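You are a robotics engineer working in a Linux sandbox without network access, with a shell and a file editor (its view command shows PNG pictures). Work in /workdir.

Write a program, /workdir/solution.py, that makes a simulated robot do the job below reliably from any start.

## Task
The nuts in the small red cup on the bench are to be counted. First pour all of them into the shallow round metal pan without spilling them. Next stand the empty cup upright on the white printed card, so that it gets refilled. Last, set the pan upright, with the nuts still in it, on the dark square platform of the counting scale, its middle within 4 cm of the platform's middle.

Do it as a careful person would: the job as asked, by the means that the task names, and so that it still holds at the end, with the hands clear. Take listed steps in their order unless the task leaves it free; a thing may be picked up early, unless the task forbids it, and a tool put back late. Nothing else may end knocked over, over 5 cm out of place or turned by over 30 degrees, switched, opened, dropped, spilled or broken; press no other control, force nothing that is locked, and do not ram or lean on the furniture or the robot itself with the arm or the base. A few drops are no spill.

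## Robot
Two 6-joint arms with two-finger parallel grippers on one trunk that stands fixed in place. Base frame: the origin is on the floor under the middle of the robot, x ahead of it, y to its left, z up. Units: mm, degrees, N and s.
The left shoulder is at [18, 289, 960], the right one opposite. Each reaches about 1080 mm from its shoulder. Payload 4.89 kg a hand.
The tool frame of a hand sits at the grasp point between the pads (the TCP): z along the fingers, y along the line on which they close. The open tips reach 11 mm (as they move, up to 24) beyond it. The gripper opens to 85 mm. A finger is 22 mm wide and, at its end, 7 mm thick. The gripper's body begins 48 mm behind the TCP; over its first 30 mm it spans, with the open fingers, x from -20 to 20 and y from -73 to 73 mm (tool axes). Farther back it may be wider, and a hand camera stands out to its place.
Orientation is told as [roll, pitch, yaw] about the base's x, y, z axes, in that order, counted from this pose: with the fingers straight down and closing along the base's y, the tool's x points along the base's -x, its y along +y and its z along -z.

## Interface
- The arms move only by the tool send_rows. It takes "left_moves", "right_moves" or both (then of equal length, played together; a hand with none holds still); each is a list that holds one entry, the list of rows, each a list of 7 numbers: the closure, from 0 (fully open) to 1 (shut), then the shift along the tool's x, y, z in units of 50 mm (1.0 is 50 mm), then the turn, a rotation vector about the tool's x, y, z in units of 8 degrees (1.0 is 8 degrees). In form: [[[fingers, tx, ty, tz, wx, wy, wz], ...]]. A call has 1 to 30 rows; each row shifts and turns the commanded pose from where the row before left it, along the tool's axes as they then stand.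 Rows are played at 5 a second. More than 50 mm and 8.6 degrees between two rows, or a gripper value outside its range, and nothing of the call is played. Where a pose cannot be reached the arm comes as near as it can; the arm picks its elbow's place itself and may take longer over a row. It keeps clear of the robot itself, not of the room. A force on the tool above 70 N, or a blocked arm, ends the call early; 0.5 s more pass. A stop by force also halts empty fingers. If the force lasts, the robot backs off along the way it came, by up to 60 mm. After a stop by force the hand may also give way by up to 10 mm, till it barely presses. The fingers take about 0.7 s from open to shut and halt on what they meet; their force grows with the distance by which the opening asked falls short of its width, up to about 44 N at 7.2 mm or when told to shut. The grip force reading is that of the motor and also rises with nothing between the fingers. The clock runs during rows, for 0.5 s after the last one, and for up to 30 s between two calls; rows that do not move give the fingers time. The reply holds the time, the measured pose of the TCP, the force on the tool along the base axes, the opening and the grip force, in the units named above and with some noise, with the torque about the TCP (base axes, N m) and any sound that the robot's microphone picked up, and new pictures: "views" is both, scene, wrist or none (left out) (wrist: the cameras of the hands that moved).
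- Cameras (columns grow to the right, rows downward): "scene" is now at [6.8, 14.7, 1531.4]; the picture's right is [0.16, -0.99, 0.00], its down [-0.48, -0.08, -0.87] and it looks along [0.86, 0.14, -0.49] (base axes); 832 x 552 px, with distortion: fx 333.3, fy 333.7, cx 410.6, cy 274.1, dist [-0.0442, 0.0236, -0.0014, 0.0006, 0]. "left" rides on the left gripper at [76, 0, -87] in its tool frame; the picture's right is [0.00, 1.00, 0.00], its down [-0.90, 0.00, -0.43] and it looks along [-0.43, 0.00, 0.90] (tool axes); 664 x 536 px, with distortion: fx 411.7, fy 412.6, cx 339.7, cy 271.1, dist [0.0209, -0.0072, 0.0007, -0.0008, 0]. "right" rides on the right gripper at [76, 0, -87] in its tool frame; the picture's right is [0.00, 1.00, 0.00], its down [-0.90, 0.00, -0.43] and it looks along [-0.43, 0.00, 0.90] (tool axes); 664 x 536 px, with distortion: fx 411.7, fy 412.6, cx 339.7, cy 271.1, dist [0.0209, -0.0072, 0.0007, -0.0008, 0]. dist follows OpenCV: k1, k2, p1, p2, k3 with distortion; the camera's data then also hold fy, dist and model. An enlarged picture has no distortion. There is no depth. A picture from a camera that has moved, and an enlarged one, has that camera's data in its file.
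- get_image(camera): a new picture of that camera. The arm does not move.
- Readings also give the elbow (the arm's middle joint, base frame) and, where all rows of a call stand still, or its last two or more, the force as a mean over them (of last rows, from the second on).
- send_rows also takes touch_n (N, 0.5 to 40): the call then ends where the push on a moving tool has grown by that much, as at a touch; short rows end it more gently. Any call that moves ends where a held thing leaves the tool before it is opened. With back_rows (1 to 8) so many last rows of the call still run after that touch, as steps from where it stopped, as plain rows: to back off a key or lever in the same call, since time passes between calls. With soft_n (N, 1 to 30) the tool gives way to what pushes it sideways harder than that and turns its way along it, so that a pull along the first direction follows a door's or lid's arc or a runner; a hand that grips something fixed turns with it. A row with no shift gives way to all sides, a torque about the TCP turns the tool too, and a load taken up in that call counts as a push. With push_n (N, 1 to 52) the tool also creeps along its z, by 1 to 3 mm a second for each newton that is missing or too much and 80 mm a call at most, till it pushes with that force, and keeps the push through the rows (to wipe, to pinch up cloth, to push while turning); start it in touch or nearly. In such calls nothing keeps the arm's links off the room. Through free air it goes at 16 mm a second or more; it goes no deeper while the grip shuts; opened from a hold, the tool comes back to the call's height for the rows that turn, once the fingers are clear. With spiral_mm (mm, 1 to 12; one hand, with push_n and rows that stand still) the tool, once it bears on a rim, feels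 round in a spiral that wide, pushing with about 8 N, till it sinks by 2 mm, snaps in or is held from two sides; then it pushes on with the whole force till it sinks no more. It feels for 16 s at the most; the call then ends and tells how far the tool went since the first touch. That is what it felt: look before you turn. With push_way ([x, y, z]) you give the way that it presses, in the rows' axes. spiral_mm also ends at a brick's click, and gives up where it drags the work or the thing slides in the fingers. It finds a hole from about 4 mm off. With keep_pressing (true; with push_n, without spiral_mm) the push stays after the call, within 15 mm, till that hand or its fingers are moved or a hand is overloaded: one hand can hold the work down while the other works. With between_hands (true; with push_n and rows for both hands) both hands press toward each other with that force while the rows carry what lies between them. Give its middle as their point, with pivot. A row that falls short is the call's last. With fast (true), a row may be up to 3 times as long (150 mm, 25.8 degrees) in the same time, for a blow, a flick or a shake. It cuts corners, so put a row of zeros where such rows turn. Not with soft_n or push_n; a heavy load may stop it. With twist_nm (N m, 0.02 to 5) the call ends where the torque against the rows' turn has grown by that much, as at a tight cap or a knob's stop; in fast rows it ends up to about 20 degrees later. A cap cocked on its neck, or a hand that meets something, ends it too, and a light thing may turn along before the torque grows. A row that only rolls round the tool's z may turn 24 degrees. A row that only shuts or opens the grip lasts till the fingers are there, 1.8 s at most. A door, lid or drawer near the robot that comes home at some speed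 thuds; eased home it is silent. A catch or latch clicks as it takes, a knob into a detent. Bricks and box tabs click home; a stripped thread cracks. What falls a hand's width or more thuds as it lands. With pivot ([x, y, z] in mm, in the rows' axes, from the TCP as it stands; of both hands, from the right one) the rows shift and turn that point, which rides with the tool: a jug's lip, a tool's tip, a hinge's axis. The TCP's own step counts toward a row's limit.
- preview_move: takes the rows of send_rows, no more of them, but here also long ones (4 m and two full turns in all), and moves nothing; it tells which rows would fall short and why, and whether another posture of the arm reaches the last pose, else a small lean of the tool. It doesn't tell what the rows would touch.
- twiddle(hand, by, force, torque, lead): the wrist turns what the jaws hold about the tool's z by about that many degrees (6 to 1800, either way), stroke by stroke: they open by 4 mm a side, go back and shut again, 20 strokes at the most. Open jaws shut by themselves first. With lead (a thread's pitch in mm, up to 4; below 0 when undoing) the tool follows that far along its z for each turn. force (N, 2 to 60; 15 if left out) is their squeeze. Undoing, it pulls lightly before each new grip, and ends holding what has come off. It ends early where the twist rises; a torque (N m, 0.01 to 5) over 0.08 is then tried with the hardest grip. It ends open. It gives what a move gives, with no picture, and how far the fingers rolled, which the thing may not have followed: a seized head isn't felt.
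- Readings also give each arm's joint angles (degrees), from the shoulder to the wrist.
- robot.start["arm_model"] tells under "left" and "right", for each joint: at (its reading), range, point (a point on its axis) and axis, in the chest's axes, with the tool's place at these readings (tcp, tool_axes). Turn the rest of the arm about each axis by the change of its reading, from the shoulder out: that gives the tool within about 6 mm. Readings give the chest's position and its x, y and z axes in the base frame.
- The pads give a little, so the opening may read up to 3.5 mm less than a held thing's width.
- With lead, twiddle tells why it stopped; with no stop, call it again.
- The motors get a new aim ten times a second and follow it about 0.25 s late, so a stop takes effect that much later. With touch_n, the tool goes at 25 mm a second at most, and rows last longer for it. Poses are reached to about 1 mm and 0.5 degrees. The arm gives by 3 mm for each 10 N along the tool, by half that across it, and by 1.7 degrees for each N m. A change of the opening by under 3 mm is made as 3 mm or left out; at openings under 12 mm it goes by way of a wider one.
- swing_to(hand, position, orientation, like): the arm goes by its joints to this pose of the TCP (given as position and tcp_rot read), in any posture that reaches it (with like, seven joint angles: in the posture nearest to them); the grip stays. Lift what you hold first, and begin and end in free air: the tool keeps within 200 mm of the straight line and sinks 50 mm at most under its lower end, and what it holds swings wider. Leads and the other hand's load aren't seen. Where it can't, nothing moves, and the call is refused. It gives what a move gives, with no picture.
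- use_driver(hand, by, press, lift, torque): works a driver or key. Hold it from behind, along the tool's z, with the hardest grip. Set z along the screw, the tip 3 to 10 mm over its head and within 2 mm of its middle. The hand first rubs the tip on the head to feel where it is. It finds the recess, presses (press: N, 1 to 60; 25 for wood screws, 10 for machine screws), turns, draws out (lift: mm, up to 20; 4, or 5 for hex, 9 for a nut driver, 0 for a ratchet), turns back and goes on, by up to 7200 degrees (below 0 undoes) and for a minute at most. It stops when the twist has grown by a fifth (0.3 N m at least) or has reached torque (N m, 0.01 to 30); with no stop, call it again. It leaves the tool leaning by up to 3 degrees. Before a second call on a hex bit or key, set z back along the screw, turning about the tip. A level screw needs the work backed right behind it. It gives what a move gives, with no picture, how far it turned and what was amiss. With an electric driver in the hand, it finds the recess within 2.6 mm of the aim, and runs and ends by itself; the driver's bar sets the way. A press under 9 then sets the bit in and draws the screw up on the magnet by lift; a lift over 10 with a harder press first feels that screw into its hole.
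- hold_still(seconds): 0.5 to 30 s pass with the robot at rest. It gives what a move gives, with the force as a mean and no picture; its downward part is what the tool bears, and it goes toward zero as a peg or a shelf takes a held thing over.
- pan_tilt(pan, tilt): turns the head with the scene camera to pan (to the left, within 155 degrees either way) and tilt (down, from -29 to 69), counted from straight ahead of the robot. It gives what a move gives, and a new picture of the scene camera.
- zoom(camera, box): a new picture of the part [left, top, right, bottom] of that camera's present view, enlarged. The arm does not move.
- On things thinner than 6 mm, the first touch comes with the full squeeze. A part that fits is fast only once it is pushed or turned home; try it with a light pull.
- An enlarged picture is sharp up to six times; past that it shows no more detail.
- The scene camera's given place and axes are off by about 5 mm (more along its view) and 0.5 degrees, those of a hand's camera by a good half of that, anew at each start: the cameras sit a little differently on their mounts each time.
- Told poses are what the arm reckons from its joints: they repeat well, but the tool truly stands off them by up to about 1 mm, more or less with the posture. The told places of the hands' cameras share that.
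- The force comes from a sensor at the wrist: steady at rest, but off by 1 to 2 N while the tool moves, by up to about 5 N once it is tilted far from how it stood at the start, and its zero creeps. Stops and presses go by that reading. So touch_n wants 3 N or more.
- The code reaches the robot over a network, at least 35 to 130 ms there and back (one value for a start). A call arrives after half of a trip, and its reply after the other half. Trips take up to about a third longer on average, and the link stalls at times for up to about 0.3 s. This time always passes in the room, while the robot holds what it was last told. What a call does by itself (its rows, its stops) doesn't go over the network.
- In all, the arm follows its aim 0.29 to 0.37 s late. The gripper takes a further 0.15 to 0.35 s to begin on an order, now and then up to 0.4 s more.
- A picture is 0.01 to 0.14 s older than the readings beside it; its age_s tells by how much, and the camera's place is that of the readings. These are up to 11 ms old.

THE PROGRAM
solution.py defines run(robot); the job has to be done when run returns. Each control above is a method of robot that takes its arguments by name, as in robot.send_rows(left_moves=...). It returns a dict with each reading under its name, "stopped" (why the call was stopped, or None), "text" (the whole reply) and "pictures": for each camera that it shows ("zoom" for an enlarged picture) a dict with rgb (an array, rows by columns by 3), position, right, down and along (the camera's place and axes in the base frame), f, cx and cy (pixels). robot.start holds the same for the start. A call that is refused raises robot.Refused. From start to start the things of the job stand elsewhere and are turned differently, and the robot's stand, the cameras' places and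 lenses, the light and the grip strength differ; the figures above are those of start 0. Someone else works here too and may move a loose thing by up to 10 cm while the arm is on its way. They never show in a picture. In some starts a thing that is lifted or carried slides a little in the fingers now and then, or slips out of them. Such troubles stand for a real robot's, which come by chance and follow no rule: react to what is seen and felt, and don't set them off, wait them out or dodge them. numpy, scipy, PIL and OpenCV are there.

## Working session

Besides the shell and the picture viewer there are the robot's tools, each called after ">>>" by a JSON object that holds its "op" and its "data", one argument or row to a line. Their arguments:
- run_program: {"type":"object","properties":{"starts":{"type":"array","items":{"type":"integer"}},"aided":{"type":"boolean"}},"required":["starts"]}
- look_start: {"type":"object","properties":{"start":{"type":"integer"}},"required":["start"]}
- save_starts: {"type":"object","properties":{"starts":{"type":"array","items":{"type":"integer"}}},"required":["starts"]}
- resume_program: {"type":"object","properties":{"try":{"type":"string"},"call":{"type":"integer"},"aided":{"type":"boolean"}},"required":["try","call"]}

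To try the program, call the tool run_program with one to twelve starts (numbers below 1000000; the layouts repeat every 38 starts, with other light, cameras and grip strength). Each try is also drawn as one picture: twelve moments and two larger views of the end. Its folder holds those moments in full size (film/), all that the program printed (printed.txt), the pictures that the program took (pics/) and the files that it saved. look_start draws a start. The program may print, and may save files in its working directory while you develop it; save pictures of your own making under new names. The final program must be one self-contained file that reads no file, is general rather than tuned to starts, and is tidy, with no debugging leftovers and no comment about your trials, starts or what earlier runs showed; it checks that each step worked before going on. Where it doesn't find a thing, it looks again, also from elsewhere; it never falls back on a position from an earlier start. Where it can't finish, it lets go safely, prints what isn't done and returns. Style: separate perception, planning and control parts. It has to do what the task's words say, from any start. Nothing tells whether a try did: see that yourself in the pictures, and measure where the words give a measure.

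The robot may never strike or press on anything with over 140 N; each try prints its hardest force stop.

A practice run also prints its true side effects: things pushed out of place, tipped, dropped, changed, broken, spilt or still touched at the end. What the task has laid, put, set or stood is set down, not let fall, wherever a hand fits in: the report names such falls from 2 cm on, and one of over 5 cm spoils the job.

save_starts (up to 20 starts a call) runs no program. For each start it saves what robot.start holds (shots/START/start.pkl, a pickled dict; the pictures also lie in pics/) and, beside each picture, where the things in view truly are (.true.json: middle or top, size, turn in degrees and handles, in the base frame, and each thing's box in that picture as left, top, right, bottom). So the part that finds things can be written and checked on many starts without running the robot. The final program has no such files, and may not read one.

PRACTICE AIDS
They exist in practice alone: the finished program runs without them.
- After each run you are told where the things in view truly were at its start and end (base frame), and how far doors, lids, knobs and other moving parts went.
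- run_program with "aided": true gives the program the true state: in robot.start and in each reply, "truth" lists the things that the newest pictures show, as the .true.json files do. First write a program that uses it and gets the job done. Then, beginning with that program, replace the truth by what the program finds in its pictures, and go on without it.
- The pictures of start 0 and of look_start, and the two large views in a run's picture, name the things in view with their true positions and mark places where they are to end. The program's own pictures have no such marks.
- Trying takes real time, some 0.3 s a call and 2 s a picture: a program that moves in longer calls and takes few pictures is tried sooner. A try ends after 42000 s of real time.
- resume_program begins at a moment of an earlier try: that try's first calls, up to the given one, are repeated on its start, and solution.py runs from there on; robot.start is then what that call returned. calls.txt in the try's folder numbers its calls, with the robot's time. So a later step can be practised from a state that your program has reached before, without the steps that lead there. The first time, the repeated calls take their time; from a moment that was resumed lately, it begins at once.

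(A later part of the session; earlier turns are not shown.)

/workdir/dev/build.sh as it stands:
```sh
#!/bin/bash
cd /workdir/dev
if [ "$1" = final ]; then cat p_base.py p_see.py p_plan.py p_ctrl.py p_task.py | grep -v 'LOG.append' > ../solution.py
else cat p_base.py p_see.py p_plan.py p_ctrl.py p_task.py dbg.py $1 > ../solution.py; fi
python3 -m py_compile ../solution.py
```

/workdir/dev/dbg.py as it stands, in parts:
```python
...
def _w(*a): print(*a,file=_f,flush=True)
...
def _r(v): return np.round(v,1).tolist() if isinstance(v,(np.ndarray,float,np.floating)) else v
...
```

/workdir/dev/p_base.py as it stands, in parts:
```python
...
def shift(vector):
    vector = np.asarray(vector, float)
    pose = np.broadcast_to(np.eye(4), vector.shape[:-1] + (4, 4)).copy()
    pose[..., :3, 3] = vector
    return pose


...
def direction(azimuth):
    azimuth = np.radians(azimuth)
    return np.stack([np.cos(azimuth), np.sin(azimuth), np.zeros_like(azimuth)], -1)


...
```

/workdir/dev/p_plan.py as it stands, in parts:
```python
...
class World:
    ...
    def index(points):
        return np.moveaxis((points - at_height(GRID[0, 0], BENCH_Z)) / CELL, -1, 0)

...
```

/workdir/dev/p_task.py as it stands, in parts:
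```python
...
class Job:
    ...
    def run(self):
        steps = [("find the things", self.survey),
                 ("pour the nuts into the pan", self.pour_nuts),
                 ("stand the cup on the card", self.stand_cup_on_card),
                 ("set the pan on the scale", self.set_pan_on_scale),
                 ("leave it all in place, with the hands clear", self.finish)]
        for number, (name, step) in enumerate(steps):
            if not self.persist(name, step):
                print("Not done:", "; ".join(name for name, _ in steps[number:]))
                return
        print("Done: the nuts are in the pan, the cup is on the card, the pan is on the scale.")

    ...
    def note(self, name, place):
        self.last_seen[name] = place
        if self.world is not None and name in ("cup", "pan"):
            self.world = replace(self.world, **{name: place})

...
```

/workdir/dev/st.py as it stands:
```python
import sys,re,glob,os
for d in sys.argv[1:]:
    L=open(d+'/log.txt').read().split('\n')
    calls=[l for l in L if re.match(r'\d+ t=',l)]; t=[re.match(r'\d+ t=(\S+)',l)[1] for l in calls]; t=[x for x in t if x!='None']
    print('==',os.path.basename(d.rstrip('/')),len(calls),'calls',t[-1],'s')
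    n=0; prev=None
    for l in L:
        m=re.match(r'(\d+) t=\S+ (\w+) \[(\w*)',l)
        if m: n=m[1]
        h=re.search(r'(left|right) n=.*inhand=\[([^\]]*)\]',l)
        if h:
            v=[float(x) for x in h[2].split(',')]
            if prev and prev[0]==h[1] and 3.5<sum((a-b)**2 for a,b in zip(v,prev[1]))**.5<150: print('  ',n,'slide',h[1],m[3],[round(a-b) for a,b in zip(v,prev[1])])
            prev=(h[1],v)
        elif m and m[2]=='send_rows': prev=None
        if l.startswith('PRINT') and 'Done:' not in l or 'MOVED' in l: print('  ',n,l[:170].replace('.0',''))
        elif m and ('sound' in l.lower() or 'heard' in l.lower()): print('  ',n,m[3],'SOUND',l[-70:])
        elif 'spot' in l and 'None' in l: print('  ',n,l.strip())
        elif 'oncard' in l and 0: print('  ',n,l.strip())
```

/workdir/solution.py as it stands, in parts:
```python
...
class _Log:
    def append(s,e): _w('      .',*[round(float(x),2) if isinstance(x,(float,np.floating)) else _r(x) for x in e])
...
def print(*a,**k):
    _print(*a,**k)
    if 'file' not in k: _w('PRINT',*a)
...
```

```bash
cd /workdir && python dev/st.py runs/024_start* | cut -c1-170; awk '/stand_cup_on_card/{f=1} f' runs/024_start230/log.txt | grep -v '^      \.' | head -64 | sed -e 's/stand_cup_on_card/SC/g; s/\.0\([],]\)/\1/g; s/F=\[[^]]*\]//' | cut -c1-150
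```

```text
== 024_start227 98 calls 165.1 s
   26 slide right carry [7, 0, -1]
   55 slide right carry [4, 0, -5]
== 024_start228 117 calls 181.1 s
== 024_start230 134 calls 219.3 s
   54 slide right carry [-31, 0, -3]
   55 PRINT Trying to stand the cup on the card: the cup has slid in the fingers.
   58 slide right set_down [-5, 0, 2]
   73 !! MOVED nut cup [631, -226, 898] -> [600, -135, 898] tilt 0
   75 spot cup None
   122 slide left carry [-1, 1, 6]
54 t=82.7 send_rows [carry < SC] right n=23 p=[637.2, -223.5, 936] w=67.6   inhand=[-32, 0, 2] tilt=14
55 t=None get_image [see_in_hand < check_grasp < carry < SC] right
   inhand [16.8, 1.4, 64.9] tilt 10.7 err [2.4, -0.5, 2.9] true tilt 12
PRINT Trying to stand the cup on the card: the cup has slid in the fingers.
56 t=None get_image [see_in_hand < put_back < free_hands] right
   inhand [16.1, 1.2, 70.9] tilt 6.7 err [0.7, -0.6, -0] true tilt 7
57 t=None get_image [see_in_hand < set_down < put_back < free_hands] right
   inhand [18.6, 1.2, 70.6] tilt 8.9 err [-0.3, -2.2, -0.5] true tilt 7
58 t=84.9 send_rows [set_down < put_back < free_hands] right n=3 p=[646.4, -218.4, 936.6] w=67.6   inhand=[-37, 0, 4] tilt=2
59 t=86.7 send_rows [set_down < put_back < free_hands] right n=21 p=[646.8, -218.5, 931.4] w=67.6  stopped in row 6 (right hand): the force on the too
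60 t=None get_image [see_in_hand < set_down < put_back < free_hands] right
   inhand [16.1, 1.4, 71.3] tilt 2.1 err [0.6, -1, 0.3] true tilt 2
61 t=88.3 send_rows [let_go < set_down < put_back < free_hands] right n=1 p=[646.8, -218.5, 931.4] w=85.3  
62 t=91.9 send_rows [let_go < set_down < put_back < free_hands] right n=14 p=[564.3, -256.1, 1028] w=85.3  
63 t=93.8 send_rows [travel < rest < SC] right n=6 p=[556, -442.6, 1132.3] w=85.3  
64 t=96.8 send_rows [travel < watch < locate < SC] left n=11 p=[531, -54.3, 1195] w=85.3  
65 t=None get_image [watch < locate < SC] left
   spot cup [630, -227.3, 860] err [-1, -1.3]
66 t=98.5 send_rows [travel < watch < locate < SC] left n=4 p=[653.2, -113.2, 1197.8] w=85.3  
67 t=None get_image [watch < locate < SC] left
   spot card [753.2, -286.4, 862] err [-0.8, -0.4]
68 t=None get_image [cup_is_on_card < SC] right
   spot cup [631, -227.7, 860] err [-0, -1.7]
   spot card [752.6, -289.3, 862] err [-1.4, -3.3]
69 t=None get_image [watch < cup_is_on_card < SC] left
   spot cup [628.4, -225.2, 860] err [-2.6, 0.8]
   spot card [753.1, -286.7, 862] err [-0.9, -0.7]
70 t=105.0 send_rows [travel < rest < SC] left n=15 p=[429.1, 430.3, 1248.4] w=85.3  
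71 t=105.9 send_rows [take_cup < SC] right n=1 p=[555.9, -442.4, 1132.3] w=85.3  
72 t=108.2 send_rows [travel < approach < take_cup < SC] right n=7 p=[524.5, -215.7, 981.7] w=85.3  
73 t=None get_image [approach < take_cup < SC] right
   spot cup [631.5, -227.7, 860] err [0.5, -1.7]
!! MOVED nut cup [631, -226, 898] -> [600, -135, 898] tilt 0
74 t=112.7 send_rows [approach < take_cup < SC] right n=9 p=[586.4, -224.5, 918.8] w=85.3  
75 t=None get_image [approach < take_cup < SC] right
   spot cup None 
76 t=116.3 send_rows [approach < take_cup < SC] right n=9 p=[527.7, -218.6, 980.7] w=85.3  
77 t=119.6 send_rows [travel < rest < search < approach < take_cup < SC] right n=7 p=[556.3, -440.6, 1132] w=85.3  
78 t=123.3 send_rows [travel < watch < search < approach < take_cup < SC] left n=15 p=[443.7, -159.5, 1196.3] w=85.3  
79 t=None get_image [watch < search < approach < take_cup < SC] left
   spot cup [600.8, -134.7, 860] err [0.8, 0.3]
80 t=127.3 send_rows [travel < rest < approach < take_cup < SC] left n=15 p=[428.7, 430.2, 1248.8] w=85.3  
81 t=130.8 send_rows [travel < approach < take_cup < SC] right n=9 p=[497.8, -145.8, 980.7] w=85.3  
82 t=None get_image [approach < take_cup < SC] right
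   spot cup [602.3, -136.9, 860] err [2.3, -1.9]
83 t=135.1 send_rows [approach < take_cup < SC] right n=9 p=[556.8, -141.3, 920] w=85.3  
84 t=None get_image [approach < take_cup < SC] right
   spot cup [601.5, -136.6, 860] err [1.5, -1.6]
85 t=137.8 send_rows [take_cup < SC] right n=5 p=[597.1, -136.6, 899.3] w=85.3  
86 t=None get_image [take_cup < SC] right
87 t=140.1 send_rows [take_cup < SC] right n=1 p=[596.9, -136.7, 899.3] w=66.0   inhand=[1, -0, 4] tilt=0
88 t=None get_image [see_in_hand < lift < take_cup < SC] right
   inhand [-5.3, 1.4, 39.3] tilt 1.2 err [1.4, -1.6, -0.4] true tilt 0
89 t=141.9 send_rows [lift < take_cup < SC] right n=4 p=[596.8, -136.7, 933.6] w=66.0   inhand=[0, -0, 5] tilt=0
90 t=None get_image [see_in_hand < check_grasp < lift < take_cup < SC] right
   inhand [-4.6, 1.5, 40] tilt 0.1 err [0.6, -1.8, -0.9] true tilt 0
91 t=144.7 send_rows [carry < SC] right n=8 p=[628.4, -240.5, 934.2] w=66.0   inhand=[-0, -0, 5] tilt=0
92 t=None get_image [see_in_hand < check_grasp < carry < SC] right
   inhand [-4.4, 1.4, 40.1] tilt 0.2 err [0.9, -1.5, -0.4] true tilt 0
93 t=146.5 send_rows [carry < SC] right n=3 p=[668.3, -255, 933.3] w=66.0   inhand=[0, 0, 4] tilt=0
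94 t=None get_image [see_in_hand < check_grasp < carry < SC] right
   inhand [-4.2, 1.8, 40] tilt 0.1 err [0.7, -1.4, -0.2] true tilt 0
95 t=149.1 send_rows [carry < SC] right n=3 p=[707.8, -269.7, 933] w=66.0   inhand=[-0, -0, 5] tilt=0
96 t=None get_image [see_in_hand < check_grasp < carry < SC] right
```

```bash
cd /workdir/dev && cat > fake5.py <<'EOF'

# dev only: the card is remembered 40-100 mm off, such that the hand tends to hide it
_rng=np.random.default_rng()
_sv=Job.survey
def _fsv(self):
    _sv(self); w=self.world
    for _ in range(500):
        p=self.last_seen['card']+_rng.uniform(50,100)*direction(_rng.uniform(0,110))
        i=np.round(w.index(p)[:2]).astype(int)
        if w.free[i[0],i[1]]>50:
            _w('FAKE card',_r(p-self.last_seen['card'])); self.card=shift(p-self.last_seen['card'])@self.card; self.note('card',p); break
Job.survey=_fsv
EOF
./build.sh fake5.py
```

```text
(no output)
```

>>> {"op": "run_program", "data": {
  "starts": [3,34,27,13],
  "aided": true
}}

```text
start 3: the program ran to its end; ended at 175 s after 115 calls; force stops 0; side effects: none; picture: runs/025_start3/film.png
truly, at the start (base frame, mm): nut cup middle [644.0, -7.0, 898.0], turned -44.0 degrees; soil pan middle [675.0, 245.0, 885.0], turned -5.0 degrees; test card middle [656.0, -314.0, 861.0], turned 167.0 degrees; counting scale pan top top [870.0, 20.0, 932.0], turned -90.0 degrees; label printer print key middle [839.0, 387.0, 910.0], slid to -0.0 (shut 0.0, open 3.0); label printer lid middle [946.0, 430.0, 965.0], turned to -0.0 degrees (shut 0.0, open 100.0); pasted circuit board middle [690.0, 590.0, 868.0], turned -85.0 degrees
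truly, at the end (base frame, mm): nut cup middle [659.0, -309.0, 900.0], turned -74.0 degrees; soil pan middle [868.0, 23.0, 957.0], turned -9.0 degrees; test card middle [656.0, -314.0, 861.0], turned 167.0 degrees; counting scale pan top top [870.0, 20.0, 931.0], turned -90.0 degrees
truly, parts that move: label printer print key slides from 0 (shut) to 3 (open) mm: -0 at the start, -0 to -0 on the way, -0 at the end; label printer lid turns from 0 (shut) to 100 (open) degrees: -0 at the start, -0 to -0 on the way, -0 at the end; counting scale tare key slides from 0 (shut) to 3 (open) mm: -0 at the start, -0 to -0 on the way, -0 at the end; counting scale switch turns from 0 (shut) to 24 (open) degrees: -0 at the start, -0 to -0 on the way, -0 at the end; counting scale pan slides from -1 (shut) to 7 (open) mm: 0 at the start, 0 to 0.5 on the way, 0.5 at the end; reflow oven start key slides from 0 (shut) to 3 (open) mm: -0 at the start, -0 to -0 on the way, -0 at the end
Done: the nuts are in the pan, the cup is on the card, the pan is on the scale.

start 34: the program ran to its end; ended at 177 s after 110 calls; force stops 0; side effects: none; picture: runs/025_start34/film.png
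truly, at the start (base frame, mm): nut cup middle [678.0, -48.0, 898.0], turned -153.0 degrees; soil pan middle [710.0, 250.0, 885.0], turned 0.0 degrees; test card middle [653.0, -272.0, 861.0], turned 38.0 degrees; counting scale pan top top [870.0, 20.0, 932.0], turned -90.0 degrees; counting scale tare key middle [744.0, -30.0, 900.0], slid to -0.0 (shut 0.0, open 3.0)
truly, at the end (base frame, mm): nut cup middle [655.0, -266.0, 900.0], turned -179.0 degrees; soil pan middle [868.0, 28.0, 957.0], turned -2.0 degrees; test card middle [653.0, -272.0, 861.0], turned 38.0 degrees; counting scale pan top top [870.0, 20.0, 931.0], turned -90.0 degrees
truly, parts that move: counting scale tare key slides from 0 (shut) to 3 (open) mm: -0 at the start, -0 to -0 on the way, -0 at the end; counting scale switch turns from 0 (shut) to 24 (open) degrees: -0 at the start, -0 to -0 on the way, -0 at the end; counting scale pan slides from -1 (shut) to 7 (open) mm: 0 at the start, 0 to 0.5 on the way, 0.5 at the end; label printer print key slides from 0 (shut) to 3 (open) mm: -0 at the start, -0 to -0 on the way, -0 at the end; label printer lid turns from 0 (shut) to 100 (open) degrees: -0 at the start, -0 to -0 on the way, -0 at the end; reflow oven start key slides from 0 (shut) to 3 (open) mm: -0 at the start, -0 to -0 on the way, -0 at the end
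Done: the nuts are in the pan, the cup is on the card, the pan is on the scale.

start 27: the program ran to its end; ended at 168 s after 106 calls; force stops 0; side effects: none; picture: runs/025_start27/film.png
truly, at the start (base frame, mm): nut cup middle [604.0, 84.0, 898.0], turned -6.0 degrees; soil pan middle [781.0, 129.0, 885.0], turned 178.0 degrees; test card middle [675.0, -403.0, 861.0], turned 57.0 degrees; counting scale pan top top [820.0, -80.0, 932.0], turned -90.0 degrees; counting scale switch middle [693.0, -175.0, 896.0], turned to -0.0 degrees (shut 0.0, open 24.0); counting scale tare key middle [694.0, -130.0, 900.0], slid to -0.0 (shut 0.0, open 3.0)
truly, at the end (base frame, mm): nut cup middle [677.0, -410.0, 900.0], turned -54.0 degrees; soil pan middle [821.0, -81.0, 957.0], turned 177.0 degrees; test card middle [675.0, -403.0, 861.0], turned 57.0 degrees; counting scale pan top top [820.0, -80.0, 931.0], turned -90.0 degrees; counting scale switch middle [693.0, -175.0, 896.0], turned to -0.0 degrees (shut 0.0, open 24.0); counting scale tare key middle [694.0, -130.0, 900.0], slid to -0.0 (shut 0.0, open 3.0); pasted circuit board middle [640.0, 490.0, 868.0], turned -85.0 degrees; parts tray middle [910.0, -350.0, 880.0], turned -88.0 degrees
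truly, parts that move: counting scale switch turns from 0 (shut) to 24 (open) degrees: -0 at the start, -0 to -0 on the way, -0 at the end; counting scale tare key slides from 0 (shut) to 3 (open) mm: -0 at the start, -0 to -0 on the way, -0 at the end; counting scale pan slides from -1 (shut) to 7 (open) mm: 0 at the start, 0 to 0.5 on the way, 0.5 at the end; label printer print key slides from 0 (shut) to 3 (open) mm: -0 at the start, -0 to -0 on the way, -0 at the end; label printer lid turns from 0 (shut) to 100 (open) degrees: -0 at the start, -0 to -0 on the way, -0 at the end; reflow oven start key slides from 0 (shut) to 3 (open) mm: -0 at the start, -0 to -0 on the way, -0 at the end
Done: the nuts are in the pan, the cup is on the card, the pan is on the scale.

start 13: the program ran to its end; ended at 174 s after 118 calls; force stops 0; side effects: none; picture: runs/025_start13/film.png
truly, at the start (base frame, mm): nut cup middle [621.0, -179.0, 898.0], turned -102.0 degrees; soil pan middle [692.0, 168.0, 885.0], turned 5.0 degrees; test card middle [638.0, -372.0, 861.0], turned -89.0 degrees; counting scale pan top top [820.0, -80.0, 932.0], turned -90.0 degrees; counting scale switch middle [693.0, -175.0, 896.0], turned to -0.0 degrees (shut 0.0, open 24.0); counting scale tare key middle [694.0, -130.0, 900.0], slid to -0.0 (shut 0.0, open 3.0)
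truly, at the end (base frame, mm): nut cup middle [637.0, -372.0, 900.0], turned -122.0 degrees; soil pan middle [813.0, -75.0, 957.0], turned 3.0 degrees; test card middle [638.0, -372.0, 861.0], turned -89.0 degrees; counting scale pan top top [820.0, -80.0, 931.0], turned -90.0 degrees; counting scale switch middle [693.0, -175.0, 896.0], turned to -0.0 degrees (shut 0.0, open 24.0); counting scale tare key middle [694.0, -130.0, 900.0], slid to -0.0 (shut 0.0, open 3.0); pasted circuit board middle [640.0, 490.0, 868.0], turned -85.0 degrees; parts tray middle [910.0, -350.0, 880.0], turned -88.0 degrees
truly, parts that move: counting scale switch turns from 0 (shut) to 24 (open) degrees: -0 at the start, -0 to -0 on the way, -0 at the end; counting scale tare key slides from 0 (shut) to 3 (open) mm: -0 at the start, -0 to -0 on the way, -0 at the end; counting scale pan slides from -1 (shut) to 7 (open) mm: 0 at the start, 0 to 0.5 on the way, 0.5 at the end; label printer print key slides from 0 (shut) to 3 (open) mm: -0 at the start, -0 to -0 on the way, -0 at the end; label printer lid turns from 0 (shut) to 100 (open) degrees: -0 at the start, -0 to -0 on the way, -0 at the end; reflow oven start key slides from 0 (shut) to 3 (open) mm: -0 at the start, -0 to -0 on the way, -0 at the end
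Done: the nuts are in the pan, the cup is on the card, the pan is on the scale.
```

```bash
cd /workdir && for r in runs/025_start*; do echo "== $r"; grep FAKE $r/log.txt; grep -E "card_lies_at|spot card" $r/log.txt | grep -v see_in_hand | sed -e 's/ < stand_cup_on_card//; s/\.0\([],]\)/\1/g; s/ w=.*//' | cut -c1-110 | sed -n 3,14p; done
```

```text
== runs/025_start13
FAKE card [-22.8, 92.3, 0.0]
63 t=88.9 send_rows [travel < watch < card_lies_at] left n=12 p=[511.8, -103.8, 1193.8]
64 t=None get_image [watch < card_lies_at] left
   spot card None 
66 t=91.3 send_rows [carry < card_lies_at] right n=3 p=[597, -237.8, 934.1]
68 t=92.8 send_rows [carry < card_lies_at] right n=3 p=[585.2, -197.4, 934.1]
70 t=94.4 send_rows [carry < card_lies_at] right n=3 p=[573.7, -156.7, 933.6]
72 t=95.9 send_rows [carry < card_lies_at] right n=3 p=[569.7, -146.1, 934.8]
73 t=None get_image [watch < locate < card_lies_at] left
   spot card [636.9, -369.8, 862] err [-1.1, 2.2]
82 t=111.0 send_rows [travel < watch < card_lies_at] left n=16 p=[535, -196.3, 1196.7]
83 t=None get_image [watch < card_lies_at] left
   spot card [636.7, -370.8, 862] err [-1.3, 1.2]
== runs/025_start27
FAKE card [71.4, 17.9, 0.0]
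61 t=91.6 send_rows [travel < watch < card_lies_at] left n=12 p=[609.2, -143.1, 1217.2]
62 t=None get_image [watch < card_lies_at] left
   spot card [676.9, -406.2, 862] err [1.9, -3.2]
70 t=106.0 send_rows [travel < watch < card_lies_at] left n=16 p=[541.6, -167.8, 1214.9]
71 t=None get_image [watch < card_lies_at] left
   spot card [678.7, -406.5, 862] err [3.7, -3.5]
   spot card [675.8, -400, 862] err [0.8, 3]
   spot card [674.1, -400.2, 862] err [-0.9, 2.8]
== runs/025_start3
FAKE card [25.3, 54.1, 0.0]
60 t=88.9 send_rows [travel < watch < card_lies_at] left n=13 p=[577.8, -87.2, 1198.9]
61 t=None get_image [watch < card_lies_at] left
   spot card None 
63 t=91.3 send_rows [carry < card_lies_at] right n=3 p=[650.4, -224.9, 934.2]
65 t=92.8 send_rows [carry < card_lies_at] right n=3 p=[627, -189.2, 934]
67 t=94.3 send_rows [carry < card_lies_at] right n=3 p=[604, -153, 934]
69 t=95.8 send_rows [carry < card_lies_at] right n=3 p=[598.7, -144.6, 933.8]
70 t=None get_image [watch < locate < card_lies_at] left
   spot card [656.7, -309.9, 862] err [0.7, 4.1]
79 t=110.3 send_rows [travel < watch < card_lies_at] left n=15 p=[555.8, -138.2, 1196.2]
80 t=None get_image [watch < card_lies_at] left
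   spot card [656.3, -311.4, 862] err [0.3, 2.6]
== runs/025_start34
FAKE card [42.9, 70.7, 0.0]
59 t=89.5 send_rows [travel < watch < card_lies_at] left n=12 p=[594.4, -30.6, 1198.3]
60 t=None get_image [watch < card_lies_at] left
   spot card None 
62 t=91.9 send_rows [carry < card_lies_at] right n=3 p=[667.3, -240, 933.9]
64 t=93.6 send_rows [carry < card_lies_at] right n=3 p=[642, -275.5, 934.5]
66 t=95.6 send_rows [carry < card_lies_at] right n=5 p=[615.9, -311.3, 934.5]
67 t=None get_image [watch < locate < card_lies_at] left
   spot card [654.6, -267.2, 862] err [1.6, 4.8]
74 t=110.5 send_rows [travel < watch < card_lies_at] left n=14 p=[554.3, -94.1, 1197.3]
75 t=None get_image [watch < card_lies_at] left
   spot card [655, -265.9, 862] err [2, 6.1]
   spot card [653.1, -273.5, 862] err [0.1, -1.5]
```

```bash
cd /workdir && dev/build.sh final && cp solution.py dev/final_v3.py && wc -l solution.py && grep -nE "LOG|FAKE|truth|open\(|pickle" solution.py; awk 'length>100' solution.py; python - <<'EOF'
import ast,builtins,re
src=open('/workdir/solution.py').read(); t=ast.parse(src)
names=set()
for n in ast.walk(t):
    if isinstance(n,(ast.FunctionDef,ast.ClassDef)): names.add(n.name)
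    elif isinstance(n,(ast.Import,ast.ImportFrom)): names|={a.asname or a.name for a in n.names}
    elif isinstance(n,ast.Name) and isinstance(n.ctx,ast.Store): names.add(n.id)
    elif isinstance(n,ast.arg): names.add(n.arg)
    elif isinstance(n,ast.ExceptHandler) and n.name: names.add(n.name)
print('undefined',{n.id for n in ast.walk(t) if isinstance(n,ast.Name)}-names-set(dir(builtins)))
print('once',[n for n in names if len(re.findall(r'\b'+n+r'\b',src))==1])
EOF
diff dev/final_v2.py solution.py | grep '^>' | cut -c3-
```

```text
1860 solution.py
undefined set()
once []
from itertools import chain, product
            score += 0.75 * top.correlate(hidden, turned, np.ones(len(turned)))
def find_card(view, near=None, covers=()):
    """The card's pose, found as a white rectangle on the bench; or None.

    Each of the covers holds the points around something that may hide a part of it.
    """
    covered = np.zeros(view.rgb.shape[:2], np.float32)
    for points in covers:
        covered[view.outline_mask(points, grow=2.0)] = 1.0
    hidden = sample(covered, view.project(top.points)) * top.seen
    white = (against_bench.min(-1) > 1.1) & top.seen
    allowed = cv2.blur(white * (1 - hidden), (55, 55)) > (0.03 if covers else 0.08)
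    search = partial(find_rectangle, top, edges * (1 - hidden), size=CARD_SIZE,
                     hidden=hidden if covers else None)
    return believable(top, lambda mask: search(allowed & mask), near,
                      sure=0.8, likely=0.64 if covers else 0.35)
def points_around(spheres):
    """The outermost points of the spheres along each axis."""
    axes = np.vstack([np.eye(3), -np.eye(3)])
    return (spheres[:, None, :3] + spheres[:, None, 3:] * axes).reshape(-1, 3)


def first_leg(way, vessel, grasp, card):
    """The way of a loaded hand up to the first place where its grasp should be checked.

    That is before the way leads upward, and every few centimetres over the card, which a vessel
    that has slid down onto it would drag along.
    """
    feet = place_of(np.array(way) @ np.linalg.inv(grasp))
    beside_card = np.maximum(offsets_in(card, feet) - np.divide(CARD_SIZE, 2), 0)
    over_card = np.linalg.norm(beside_card, axis=1) < vessel.foot_radius + 10
    raised = feet[:, 2] > feet[0, 2] + 10
    stops = over_card | (raised & ~raised[:3].any())
    count = max(stops.argmax(), 3)
    to_go = np.linalg.norm(feet[count - 1:] - feet[-1], axis=1).max(initial=0)
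    return way[:count] if stops.any() and to_go > 10 else way


                  "card": partial(find_card, covers=self.card_covers()),
    def card_covers(self):
        """Points around what may hide the card: the cup, with the right hand if that holds it."""
        arm = self.right
        if arm.grasp is not None:
            return [transform(arm.pose, points_around(loaded_hand(arm.width, CUP, arm.grasp)))]
        if self.world is not None and self.world.cup is not None:
            return [self.world.cup + CUP.surface()]
        return []

        sunk = max(BENCH_Z + SLIDE_ALLOWANCE - arm.load_pose[2, 3], 0.0)
        return arm.planner.route(self.world, shift(sunk * Z) @ arm.pose, goal,
                                 loaded_hand(arm.width, arm.vessel, arm.grasp),
        """Brings the held vessel to the pose in legs, and checks the grasp between them."""
        for _ in range(15):
            way = self.route(arm, pose @ arm.grasp)
            leg = first_leg(way, arm.vessel, arm.grasp, self.card)
            arm.move(leg, Arm.LOADED)
            if len(leg) == len(way):
                return
        raise Trouble(f"the {arm.vessel.name} does not get to its place")
        arm = self.right
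        over_card = arm.load_pose
        self.check_grasp(arm)
            back = place - 130.0 * direction(heading_of(over_card))
            aside = free_places(self.world, CUP.rim_radius, [(place, 125.0)], back)[0]
            self.carry(arm, shift(aside - place) @ over_card)
        if hidden:
            self.carry(arm, over_card)
```

>>> {"op": "run_program", "data": {
  "starts": [232,233,234,235,236,237,238,239,240,241,242,243],
  "aided": false
}}

```text
start 232: the program ran to its end; ended at 155 s after 97 calls; force stops 0; side effects: none; picture: runs/026_start232/film.png
truly, at the start (base frame, mm): nut cup middle [683.0, -13.0, 898.0], turned -119.0 degrees; soil pan middle [783.0, 211.0, 885.0], turned 15.0 degrees; test card middle [708.0, -152.0, 861.0], turned 25.0 degrees; counting scale pan top top [920.0, -30.0, 932.0], turned -90.0 degrees; counting scale switch middle [793.0, -125.0, 896.0], turned to -0.0 degrees (shut 0.0, open 24.0); counting scale tare key middle [794.0, -80.0, 900.0], slid to -0.0 (shut 0.0, open 3.0)
truly, at the end (base frame, mm): nut cup middle [705.0, -154.0, 900.0], turned -112.0 degrees; soil pan middle [916.0, -26.0, 957.0], turned 11.0 degrees; test card middle [708.0, -152.0, 861.0], turned 25.0 degrees; counting scale pan top top [920.0, -30.0, 931.0], turned -90.0 degrees
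truly, parts that move: counting scale switch turns from 0 (shut) to 24 (open) degrees: -0 at the start, -0 to -0 on the way, -0 at the end; counting scale tare key slides from 0 (shut) to 3 (open) mm: -0 at the start, -0 to -0 on the way, -0 at the end; counting scale pan slides from -1 (shut) to 7 (open) mm: 0 at the start, 0 to 0.5 on the way, 0.5 at the end; label printer print key slides from 0 (shut) to 3 (open) mm: -0 at the start, -0 to -0 on the way, -0 at the end; label printer lid turns from 0 (shut) to 100 (open) degrees: -0 at the start, -0 to -0 on the way, -0 at the end; reflow oven start key slides from 0 (shut) to 3 (open) mm: -0 at the start, -0 to -0 on the way, -0 at the end
Done: the nuts are in the pan, the cup is on the card, the pan is on the scale.

start 233: the program ran to its end; ended at 186 s after 121 calls; force stops 0; side effects: none; picture: runs/026_start233/film.png
truly, at the start (base frame, mm): nut cup middle [672.0, -77.0, 898.0], turned -33.0 degrees; soil pan middle [657.0, 197.0, 885.0], turned -3.0 degrees; test card middle [820.0, -265.0, 861.0], turned -171.0 degrees; counting scale pan top top [870.0, -30.0, 932.0], turned -90.0 degrees; label printer print key middle [839.0, 337.0, 910.0], slid to -0.0 (shut 0.0, open 3.0)
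truly, at the end (base frame, mm): nut cup middle [823.0, -265.0, 900.0], turned -37.0 degrees; soil pan middle [858.0, -29.0, 957.0], turned -3.0 degrees; test card middle [820.0, -265.0, 861.0], turned -171.0 degrees; counting scale pan top top [870.0, -30.0, 931.0], turned -90.0 degrees; counting scale switch middle [743.0, -125.0, 896.0], turned to -0.0 degrees (shut 0.0, open 24.0)
truly, parts that move: label printer print key slides from 0 (shut) to 3 (open) mm: -0 at the start, -0 to -0 on the way, -0 at the end; counting scale switch turns from 0 (shut) to 24 (open) degrees: -0 at the start, -0 to -0 on the way, -0 at the end; counting scale tare key slides from 0 (shut) to 3 (open) mm: -0 at the start, -0 to -0 on the way, -0 at the end; counting scale pan slides from -1 (shut) to 7 (open) mm: 0 at the start, 0 to 0.5 on the way, 0.5 at the end; label printer lid turns from 0 (shut) to 100 (open) degrees: -0 at the start, -0 to -0 on the way, -0 at the end
Trying to pour the nuts into the pan: the cup has slid in the fingers.
Done: the nuts are in the pan, the cup is on the card, the pan is on the scale.

start 234: the program ran to its end; ended at 156 s after 98 calls; force stops 0; side effects: none; picture: runs/026_start234/film.png
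truly, at the start (base frame, mm): nut cup middle [692.0, 141.0, 898.0], turned -4.0 degrees; soil pan middle [682.0, 275.0, 885.0], turned -89.0 degrees; test card middle [723.0, -233.0, 861.0], turned -177.0 degrees; counting scale pan top top [870.0, 20.0, 932.0], turned -90.0 degrees; counting scale switch middle [743.0, -75.0, 896.0], turned to -0.0 degrees (shut 0.0, open 24.0); counting scale tare key middle [744.0, -30.0, 900.0], slid to -0.0 (shut 0.0, open 3.0)
truly, at the end (base frame, mm): nut cup middle [727.0, -230.0, 900.0], turned -14.0 degrees; soil pan middle [869.0, 27.0, 957.0], turned -93.0 degrees; test card middle [723.0, -233.0, 861.0], turned -177.0 degrees; counting scale pan top top [870.0, 20.0, 931.0], turned -90.0 degrees
truly, parts that move: counting scale switch turns from 0 (shut) to 24 (open) degrees: -0 at the start, -0 to -0 on the way, -0 at the end; counting scale tare key slides from 0 (shut) to 3 (open) mm: -0 at the start, -0 to -0 on the way, -0 at the end; label printer print key slides from 0 (shut) to 3 (open) mm: -0 at the start, -0 to -0 on the way, -0 at the end; counting scale pan slides from -1 (shut) to 7 (open) mm: 0 at the start, 0 to 0.5 on the way, 0.5 at the end; reflow oven start key slides from 0 (shut) to 3 (open) mm: -0 at the start, -0 to -0 on the way, -0 at the end; label printer lid turns from 0 (shut) to 100 (open) degrees: -0 at the start, -0 to -0 on the way, -0 at the end
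Done: the nuts are in the pan, the cup is on the card, the pan is on the scale.

start 235: the program ran to its end; ended at 154 s after 97 calls; force stops 0; side effects: none; picture: runs/026_start235/film.png
truly, at the start (base frame, mm): nut cup middle [686.0, 37.0, 898.0], turned 68.0 degrees; soil pan middle [730.0, 212.0, 885.0], turned -73.0 degrees; test card middle [710.0, -392.0, 861.0], turned -130.0 degrees; counting scale pan top top [920.0, -30.0, 932.0], turned -90.0 degrees
truly, at the end (base frame, mm): nut cup middle [716.0, -392.0, 900.0], turned 42.0 degrees; soil pan middle [912.0, -22.0, 957.0], turned -76.0 degrees; test card middle [710.0, -392.0, 861.0], turned -130.0 degrees; counting scale pan top top [920.0, -30.0, 931.0], turned -90.0 degrees
truly, parts that move: counting scale pan slides from -1 (shut) to 7 (open) mm: 0 at the start, 0 to 0.5 on the way, 0.5 at the end; counting scale tare key slides from 0 (shut) to 3 (open) mm: -0 at the start, -0 to -0 on the way, -0 at the end; counting scale switch turns from 0 (shut) to 24 (open) degrees: -0 at the start, -0 to -0 on the way, -0 at the end; label printer print key slides from 0 (shut) to 3 (open) mm: -0 at the start, -0 to -0 on the way, -0 at the end; label printer lid turns from 0 (shut) to 100 (open) degrees: -0 at the start, -0 to -0 on the way, -0 at the end; reflow oven start key slides from 0 (shut) to 3 (open) mm: -0 at the start, -0 to -0 on the way, -0 at the end
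Done: the nuts are in the pan, the cup is on the card, the pan is on the scale.

start 236: the program ran to its end; ended at 191 s after 118 calls; force stops 0; side effects: none; picture: runs/026_start236/film.png
truly, at the start (base frame, mm): nut cup middle [717.0, 22.0, 898.0], turned 72.0 degrees; soil pan middle [792.0, 268.0, 885.0], turned 0.0 degrees; test card middle [747.0, -272.0, 861.0], turned 110.0 degrees; counting scale pan top top [920.0, 20.0, 932.0], turned -90.0 degrees
truly, at the end (base frame, mm): nut cup middle [746.0, -270.0, 900.0], turned 66.0 degrees; soil pan middle [913.0, 19.0, 957.0], turned 0.0 degrees; test card middle [747.0, -272.0, 861.0], turned 110.0 degrees; counting scale pan top top [920.0, 20.0, 931.0], turned -90.0 degrees
truly, parts that move: counting scale tare key slides from 0 (shut) to 3 (open) mm: -0 at the start, -0 to -0 on the way, -0 at the end; counting scale switch turns from 0 (shut) to 24 (open) degrees: -0 at the start, -0 to -0 on the way, -0 at the end; counting scale pan slides from -1 (shut) to 7 (open) mm: 0 at the start, 0 to 0.5 on the way, 0.5 at the end; label printer print key slides from 0 (shut) to 3 (open) mm: -0 at the start, -0 to -0 on the way, -0 at the end; label printer lid turns from 0 (shut) to 100 (open) degrees: -0 at the start, -0 to -0 on the way, -0 at the end; reflow oven start key slides from 0 (shut) to 3 (open) mm: -0 at the start, -0 to -0 on the way, -0 at the end
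Done: the nuts are in the pan, the cup is on the card, the pan is on the scale.

start 237: the program ran to its end; ended at 197 s after 123 calls; force stops 0; side effects: none; picture: runs/026_start237/film.png
truly, at the start (base frame, mm): nut cup middle [643.0, -186.0, 898.0], turned -99.0 degrees; soil pan middle [688.0, 143.0, 885.0], turned 11.0 degrees; test card middle [664.0, -454.0, 861.0], turned 17.0 degrees; counting scale pan top top [870.0, -80.0, 932.0], turned -90.0 degrees; counting scale switch middle [743.0, -175.0, 896.0], turned to -0.0 degrees (shut 0.0, open 24.0); counting scale tare key middle [744.0, -130.0, 900.0], slid to -0.0 (shut 0.0, open 3.0)
truly, at the end (base frame, mm): nut cup middle [659.0, -458.0, 900.0], turned -117.0 degrees; soil pan middle [863.0, -79.0, 957.0], turned 15.0 degrees; test card middle [664.0, -454.0, 861.0], turned 17.0 degrees; counting scale pan top top [870.0, -80.0, 931.0], turned -90.0 degrees; counting scale switch middle [743.0, -175.0, 896.0], turned to -0.0 degrees (shut 0.0, open 24.0); counting scale tare key middle [744.0, -130.0, 900.0], slid to -0.0 (shut 0.0, open 3.0)
truly, parts that move: counting scale switch turns from 0 (shut) to 24 (open) degrees: -0 at the start, -0 to -0 on the way, -0 at the end; counting scale tare key slides from 0 (shut) to 3 (open) mm: -0 at the start, -0 to -0 on the way, -0 at the end; counting scale pan slides from -1 (shut) to 7 (open) mm: 0 at the start, 0 to 0.5 on the way, 0.5 at the end; label printer print key slides from 0 (shut) to 3 (open) mm: -0 at the start, -0 to -0 on the way, -0 at the end; label printer lid turns from 0 (shut) to 100 (open) degrees: -0 at the start, -0 to -0 on the way, -0 at the end; reflow oven start key slides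 from 0 (shut) to 3 (open) mm: -0 at the start, -0 to -0 on the way, -0 at the end
Trying to stand the cup on the card: the cup has slid in the fingers.
Done: the nuts are in the pan, the cup is on the card, the pan is on the scale.

start 238: the program ran to its end; ended at 151 s after 97 calls; force stops 0; side effects: none; picture: runs/026_start238/film.png
truly, at the start (base frame, mm): nut cup middle [643.0, 48.0, 898.0], turned 173.0 degrees; soil pan middle [723.0, 193.0, 885.0], turned -81.0 degrees; test card middle [656.0, -254.0, 861.0], turned 125.0 degrees; counting scale pan top top [870.0, -30.0, 932.0], turned -90.0 degrees; counting scale switch middle [743.0, -125.0, 896.0], turned to -0.0 degrees (shut 0.0, open 24.0)
truly, at the end (base frame, mm): nut cup middle [659.0, -252.0, 900.0], turned 143.0 degrees; soil pan middle [860.0, -29.0, 957.0], turned -81.0 degrees; test card middle [656.0, -254.0, 861.0], turned 125.0 degrees; counting scale pan top top [870.0, -30.0, 931.0], turned -90.0 degrees; counting scale switch middle [743.0, -125.0, 896.0], turned to -0.0 degrees (shut 0.0, open 24.0)
truly, parts that move: counting scale switch turns from 0 (shut) to 24 (open) degrees: -0 at the start, -0 to -0 on the way, -0 at the end; counting scale pan slides from -1 (shut) to 7 (open) mm: 0 at the start, 0 to 0.5 on the way, 0.5 at the end; counting scale tare key slides from 0 (shut) to 3 (open) mm: -0 at the start, -0 to -0 on the way, -0 at the end; label printer print key slides from 0 (shut) to 3 (open) mm: -0 at the start, -0 to -0 on the way, -0 at the end; label printer lid turns from 0 (shut) to 100 (open) degrees: -0 at the start, -0 to -0 on the way, -0 at the end; reflow oven start key slides from 0 (shut) to 3 (open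) mm: -0 at the start, -0 to -0 on the way, -0 at the end
Done: the nuts are in the pan, the cup is on the card, the pan is on the scale.

start 239: the program ran to its end; ended at 161 s after 99 calls; force stops 0; side effects: none; picture: runs/026_start239/film.png
truly, at the start (base frame, mm): nut cup middle [690.0, -135.0, 898.0], turned 22.0 degrees; soil pan middle [666.0, 268.0, 885.0], turned 162.0 degrees; test card middle [792.0, -278.0, 861.0], turned 97.0 degrees; counting scale pan top top [870.0, -30.0, 932.0], turned -90.0 degrees
truly, at the end (base frame, mm): nut cup middle [796.0, -277.0, 900.0], turned 22.0 degrees; soil pan middle [862.0, -29.0, 957.0], turned 158.0 degrees; test card middle [793.0, -278.0, 861.0], turned 97.0 degrees; counting scale pan top top [870.0, -30.0, 931.0], turned -90.0 degrees; counting scale switch middle [743.0, -125.0, 896.0], turned to -0.0 degrees (shut 0.0, open 24.0)
truly, parts that move: counting scale switch turns from 0 (shut) to 24 (open) degrees: -0 at the start, -0 to -0 on the way, -0 at the end; counting scale tare key slides from 0 (shut) to 3 (open) mm: -0 at the start, -0 to -0 on the way, -0 at the end; counting scale pan slides from -1 (shut) to 7 (open) mm: 0 at the start, 0 to 0.5 on the way, 0.5 at the end; reflow oven start key slides from 0 (shut) to 3 (open) mm: -0 at the start, -0 to -0 on the way, -0 at the end; label printer print key slides from 0 (shut) to 3 (open) mm: -0 at the start, -0 to -0 on the way, -0 at the end; label printer lid turns from 0 (shut) to 100 (open) degrees: -0 at the start, -0 to -0 on the way, -0 at the end
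Done: the nuts are in the pan, the cup is on the card, the pan is on the scale.

start 240: the program ran to its end; ended at 193 s after 119 calls; force stops 0; side effects: none; picture: runs/026_start240/film.png
truly, at the start (base frame, mm): nut cup middle [768.0, 148.0, 898.0], turned 1.0 degrees; soil pan middle [663.0, 276.0, 885.0], turned 176.0 degrees; test card middle [699.0, -304.0, 861.0], turned -61.0 degrees; counting scale pan top top [870.0, -30.0, 932.0], turned -90.0 degrees
truly, at the end (base frame, mm): nut cup middle [699.0, -304.0, 900.0], turned -3.0 degrees; soil pan middle [871.0, -29.0, 957.0], turned 174.0 degrees; test card middle [699.0, -304.0, 861.0], turned -61.0 degrees; counting scale pan top top [870.0, -30.0, 931.0], turned -90.0 degrees; counting scale switch middle [743.0, -125.0, 896.0], turned to -0.0 degrees (shut 0.0, open 24.0)
truly, parts that move: counting scale switch turns from 0 (shut) to 24 (open) degrees: -0 at the start, -0 to -0 on the way, -0 at the end; label printer print key slides from 0 (shut) to 3 (open) mm: -0 at the start, -0 to -0 on the way, -0 at the end; label printer lid turns from 0 (shut) to 100 (open) degrees: -0 at the start, -0 to -0 on the way, -0 at the end; counting scale pan slides from -1 (shut) to 7 (open) mm: 0 at the start, 0 to 0.5 on the way, 0.5 at the end; counting scale tare key slides from 0 (shut) to 3 (open) mm: -0 at the start, -0 to -0 on the way, -0 at the end; reflow oven start key slides from 0 (shut) to 3 (open) mm: -0 at the start, -0 to -0 on the way, -0 at the end
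Done: the nuts are in the pan, the cup is on the card, the pan is on the scale.

start 241: the program ran to its end; ended at 157 s after 97 calls; force stops 0; side effects: none; picture: runs/026_start241/film.png
truly, at the start (base frame, mm): nut cup middle [621.0, -179.0, 898.0], turned -102.0 degrees; soil pan middle [692.0, 168.0, 885.0], turned 5.0 degrees; test card middle [638.0, -372.0, 861.0], turned -89.0 degrees; counting scale pan top top [820.0, -80.0, 932.0], turned -90.0 degrees; counting scale switch middle [693.0, -175.0, 896.0], turned to -0.0 degrees (shut 0.0, open 24.0); counting scale tare key middle [694.0, -130.0, 900.0], slid to -0.0 (shut 0.0, open 3.0)
truly, at the end (base frame, mm): nut cup middle [641.0, -377.0, 900.0], turned -122.0 degrees; soil pan middle [813.0, -96.0, 957.0], turned 8.0 degrees; test card middle [638.0, -372.0, 861.0], turned -89.0 degrees; counting scale pan top top [820.0, -80.0, 931.0], turned -90.0 degrees; counting scale switch middle [693.0, -175.0, 896.0], turned to -0.0 degrees (shut 0.0, open 24.0); counting scale tare key middle [694.0, -130.0, 900.0], slid to -0.0 (shut 0.0, open 3.0); pasted circuit board middle [640.0, 490.0, 868.0], turned -85.0 degrees; parts tray middle [910.0, -350.0, 880.0], turned -88.0 degrees
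truly, parts that move: counting scale switch turns from 0 (shut) to 24 (open) degrees: -0 at the start, -0 to -0 on the way, -0 at the end; counting scale tare key slides from 0 (shut) to 3 (open) mm: -0 at the start, -0 to -0 on the way, -0 at the end; counting scale pan slides from -1 (shut) to 7 (open) mm: 0 at the start, 0 to 0.5 on the way, 0.5 at the end; label printer print key slides from 0 (shut) to 3 (open) mm: -0 at the start, -0 to -0 on the way, -0 at the end; label printer lid turns from 0 (shut) to 100 (open) degrees: -0 at the start, -0 to -0 on the way, -0 at the end; reflow oven start key slides from 0 (shut) to 3 (open) mm: -0 at the start, -0 to -0 on the way, -0 at the end
Done: the nuts are in the pan, the cup is on the card, the pan is on the scale.

start 242: the program ran to its end; ended at 160 s after 100 calls; force stops 0; side effects: none; picture: runs/026_start242/film.png
truly, at the start (base frame, mm): nut cup middle [695.0, -39.0, 898.0], turned -115.0 degrees; soil pan middle [736.0, 249.0, 885.0], turned 5.0 degrees; test card middle [724.0, -360.0, 861.0], turned 174.0 degrees; counting scale pan top top [920.0, -30.0, 932.0], turned -90.0 degrees
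truly, at the end (base frame, mm): nut cup middle [727.0, -360.0, 900.0], turned -124.0 degrees; soil pan middle [911.0, -32.0, 957.0], turned 4.0 degrees; test card middle [724.0, -360.0, 861.0], turned 174.0 degrees; counting scale pan top top [920.0, -30.0, 931.0], turned -90.0 degrees
truly, parts that move: counting scale tare key slides from 0 (shut) to 3 (open) mm: -0 at the start, -0 to -0 on the way, -0 at the end; counting scale switch turns from 0 (shut) to 24 (open) degrees: -0 at the start, -0 to -0 on the way, -0 at the end; counting scale pan slides from -1 (shut) to 7 (open) mm: 0 at the start, 0 to 0.5 on the way, 0.5 at the end; label printer print key slides from 0 (shut) to 3 (open) mm: -0 at the start, -0 to -0 on the way, -0 at the end; reflow oven start key slides from 0 (shut) to 3 (open) mm: -0 at the start, -0 to -0 on the way, -0 at the end; label printer lid turns from 0 (shut) to 100 (open) degrees: -0 at the start, -0 to -0 on the way, -0 at the end; reflow oven profile dial turns from 0 (shut) to 90 (open) degrees: 0 at the start, 0 to 0 on the way, 0 at the end
Done: the nuts are in the pan, the cup is on the card, the pan is on the scale.

start 243: the program ran to its end; ended at 162 s after 97 calls; force stops 0; side effects: none; picture: runs/026_start243/film.png
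truly, at the start (base frame, mm): nut cup middle [637.0, 1.0, 898.0], turned -170.0 degrees; soil pan middle [678.0, 276.0, 885.0], turned 172.0 degrees; test card middle [773.0, -248.0, 861.0], turned -128.0 degrees; counting scale pan top top [870.0, -30.0, 932.0], turned -90.0 degrees
truly, at the end (base frame, mm): nut cup middle [776.0, -245.0, 900.0], turned -175.0 degrees; soil pan middle [866.0, -26.0, 957.0], turned 170.0 degrees; test card middle [773.0, -248.0, 861.0], turned -128.0 degrees; counting scale pan top top [870.0, -30.0, 931.0], turned -90.0 degrees; counting scale switch middle [743.0, -125.0, 896.0], turned to -0.0 degrees (shut 0.0, open 24.0)
truly, parts that move: counting scale switch turns from 0 (shut) to 24 (open) degrees: -0 at the start, -0 to -0 on the way, -0 at the end; counting scale tare key slides from 0 (shut) to 3 (open) mm: -0 at the start, -0 to -0 on the way, -0 at the end; counting scale pan slides from -1 (shut) to 7 (open) mm: 0 at the start, 0 to 0.5 on the way, 0.5 at the end; reflow oven start key slides from 0 (shut) to 3 (open) mm: -0 at the start, -0 to -0 on the way, -0 at the end; label printer print key slides from 0 (shut) to 3 (open) mm: -0 at the start, -0 to -0 on the way, -0 at the end; label printer lid turns from 0 (shut) to 100 (open) degrees: -0 at the start, -0 to -0 on the way, -0 at the end
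Done: the nuts are in the pan, the cup is on the card, the pan is on the scale.
```

```bash
cd /workdir && cmp solution.py dev/final_v3.py && cmp solution.py runs/026_start243/solution.py && echo "solution.py is the version that ran" && python - <<'EOF'
import glob,cv2,numpy as np,json
tiles=[]
for s in range(232,244):
    R=f'runs/026_start{s}'
    L=cv2.imread(sorted(glob.glob(R+'/pics/*_left.png'))[-1]); Rr=cv2.imread(sorted(glob.glob(R+'/pics/*_right.png'))[-1])
    F=cv2.imread(sorted(glob.glob(R+'/film/*.png'))[-1])
    a=cv2.resize(L[150:390,220:460],(280,280),interpolation=cv2.INTER_CUBIC); b=cv2.resize(Rr[0:500,60:600],(302,280),interpolation=cv2.INTER_AREA)
    c=cv2.resize(F,(int(F.shape[1]*280/F.shape[0]),280),interpolation=cv2.INTER_AREA)
    t=np.hstack([a,b,c]); cv2.putText(t,str(s),(4,20),0,0.7,(0,255,0),2); tiles.append(t)
cv2.imwrite('/tmp/ends.png',np.vstack([np.hstack(tiles[i:i+2]) for i in range(0,12,2)]))
E={232:((705,-154),(708,-152),(916,-26),(920,-30)),233:((823,-265),(820,-265),(858,-29),(870,-30)),234:((727,-230),(723,-233),(869,27),(870,20)),
235:((716,-392),(710,-392),(912,-22),(920,-30)),236:((746,-270),(747,-272),(913,19),(920,20)),237:((659,-458),(664,-454),(863,-79),(870,-80)),
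238:((659,-252),(656,-254),(860,-29),(870,-30)),239:((796,-277),(793,-278),(862,-29),(870,-30)),240:((699,-304),(699,-304),(871,-29),(870,-30)),
241:((641,-377),(638,-372),(813,-96),(820,-80)),242:((727,-360),(724,-360),(911,-32),(920,-30)),243:((776,-245),(773,-248),(866,-26),(870,-30))}
for s,(a,b,c,d) in E.items(): print(s,'cup-card',round(np.hypot(*np.subtract(a,b)),1),'pan-platform',round(np.hypot(*np.subtract(c,d)),1))
EOF
```

```text
solution.py is the version that ran
232 cup-card 3.6 pan-platform 5.7
233 cup-card 3.0 pan-platform 12.0
234 cup-card 5.0 pan-platform 7.1
235 cup-card 6.0 pan-platform 11.3
236 cup-card 2.2 pan-platform 7.1
237 cup-card 6.4 pan-platform 7.1
238 cup-card 3.6 pan-platform 10.0
239 cup-card 3.2 pan-platform 8.1
240 cup-card 0.0 pan-platform 1.4
241 cup-card 5.8 pan-platform 17.5
242 cup-card 3.0 pan-platform 9.2
243 cup-card 4.2 pan-platform 5.7
```

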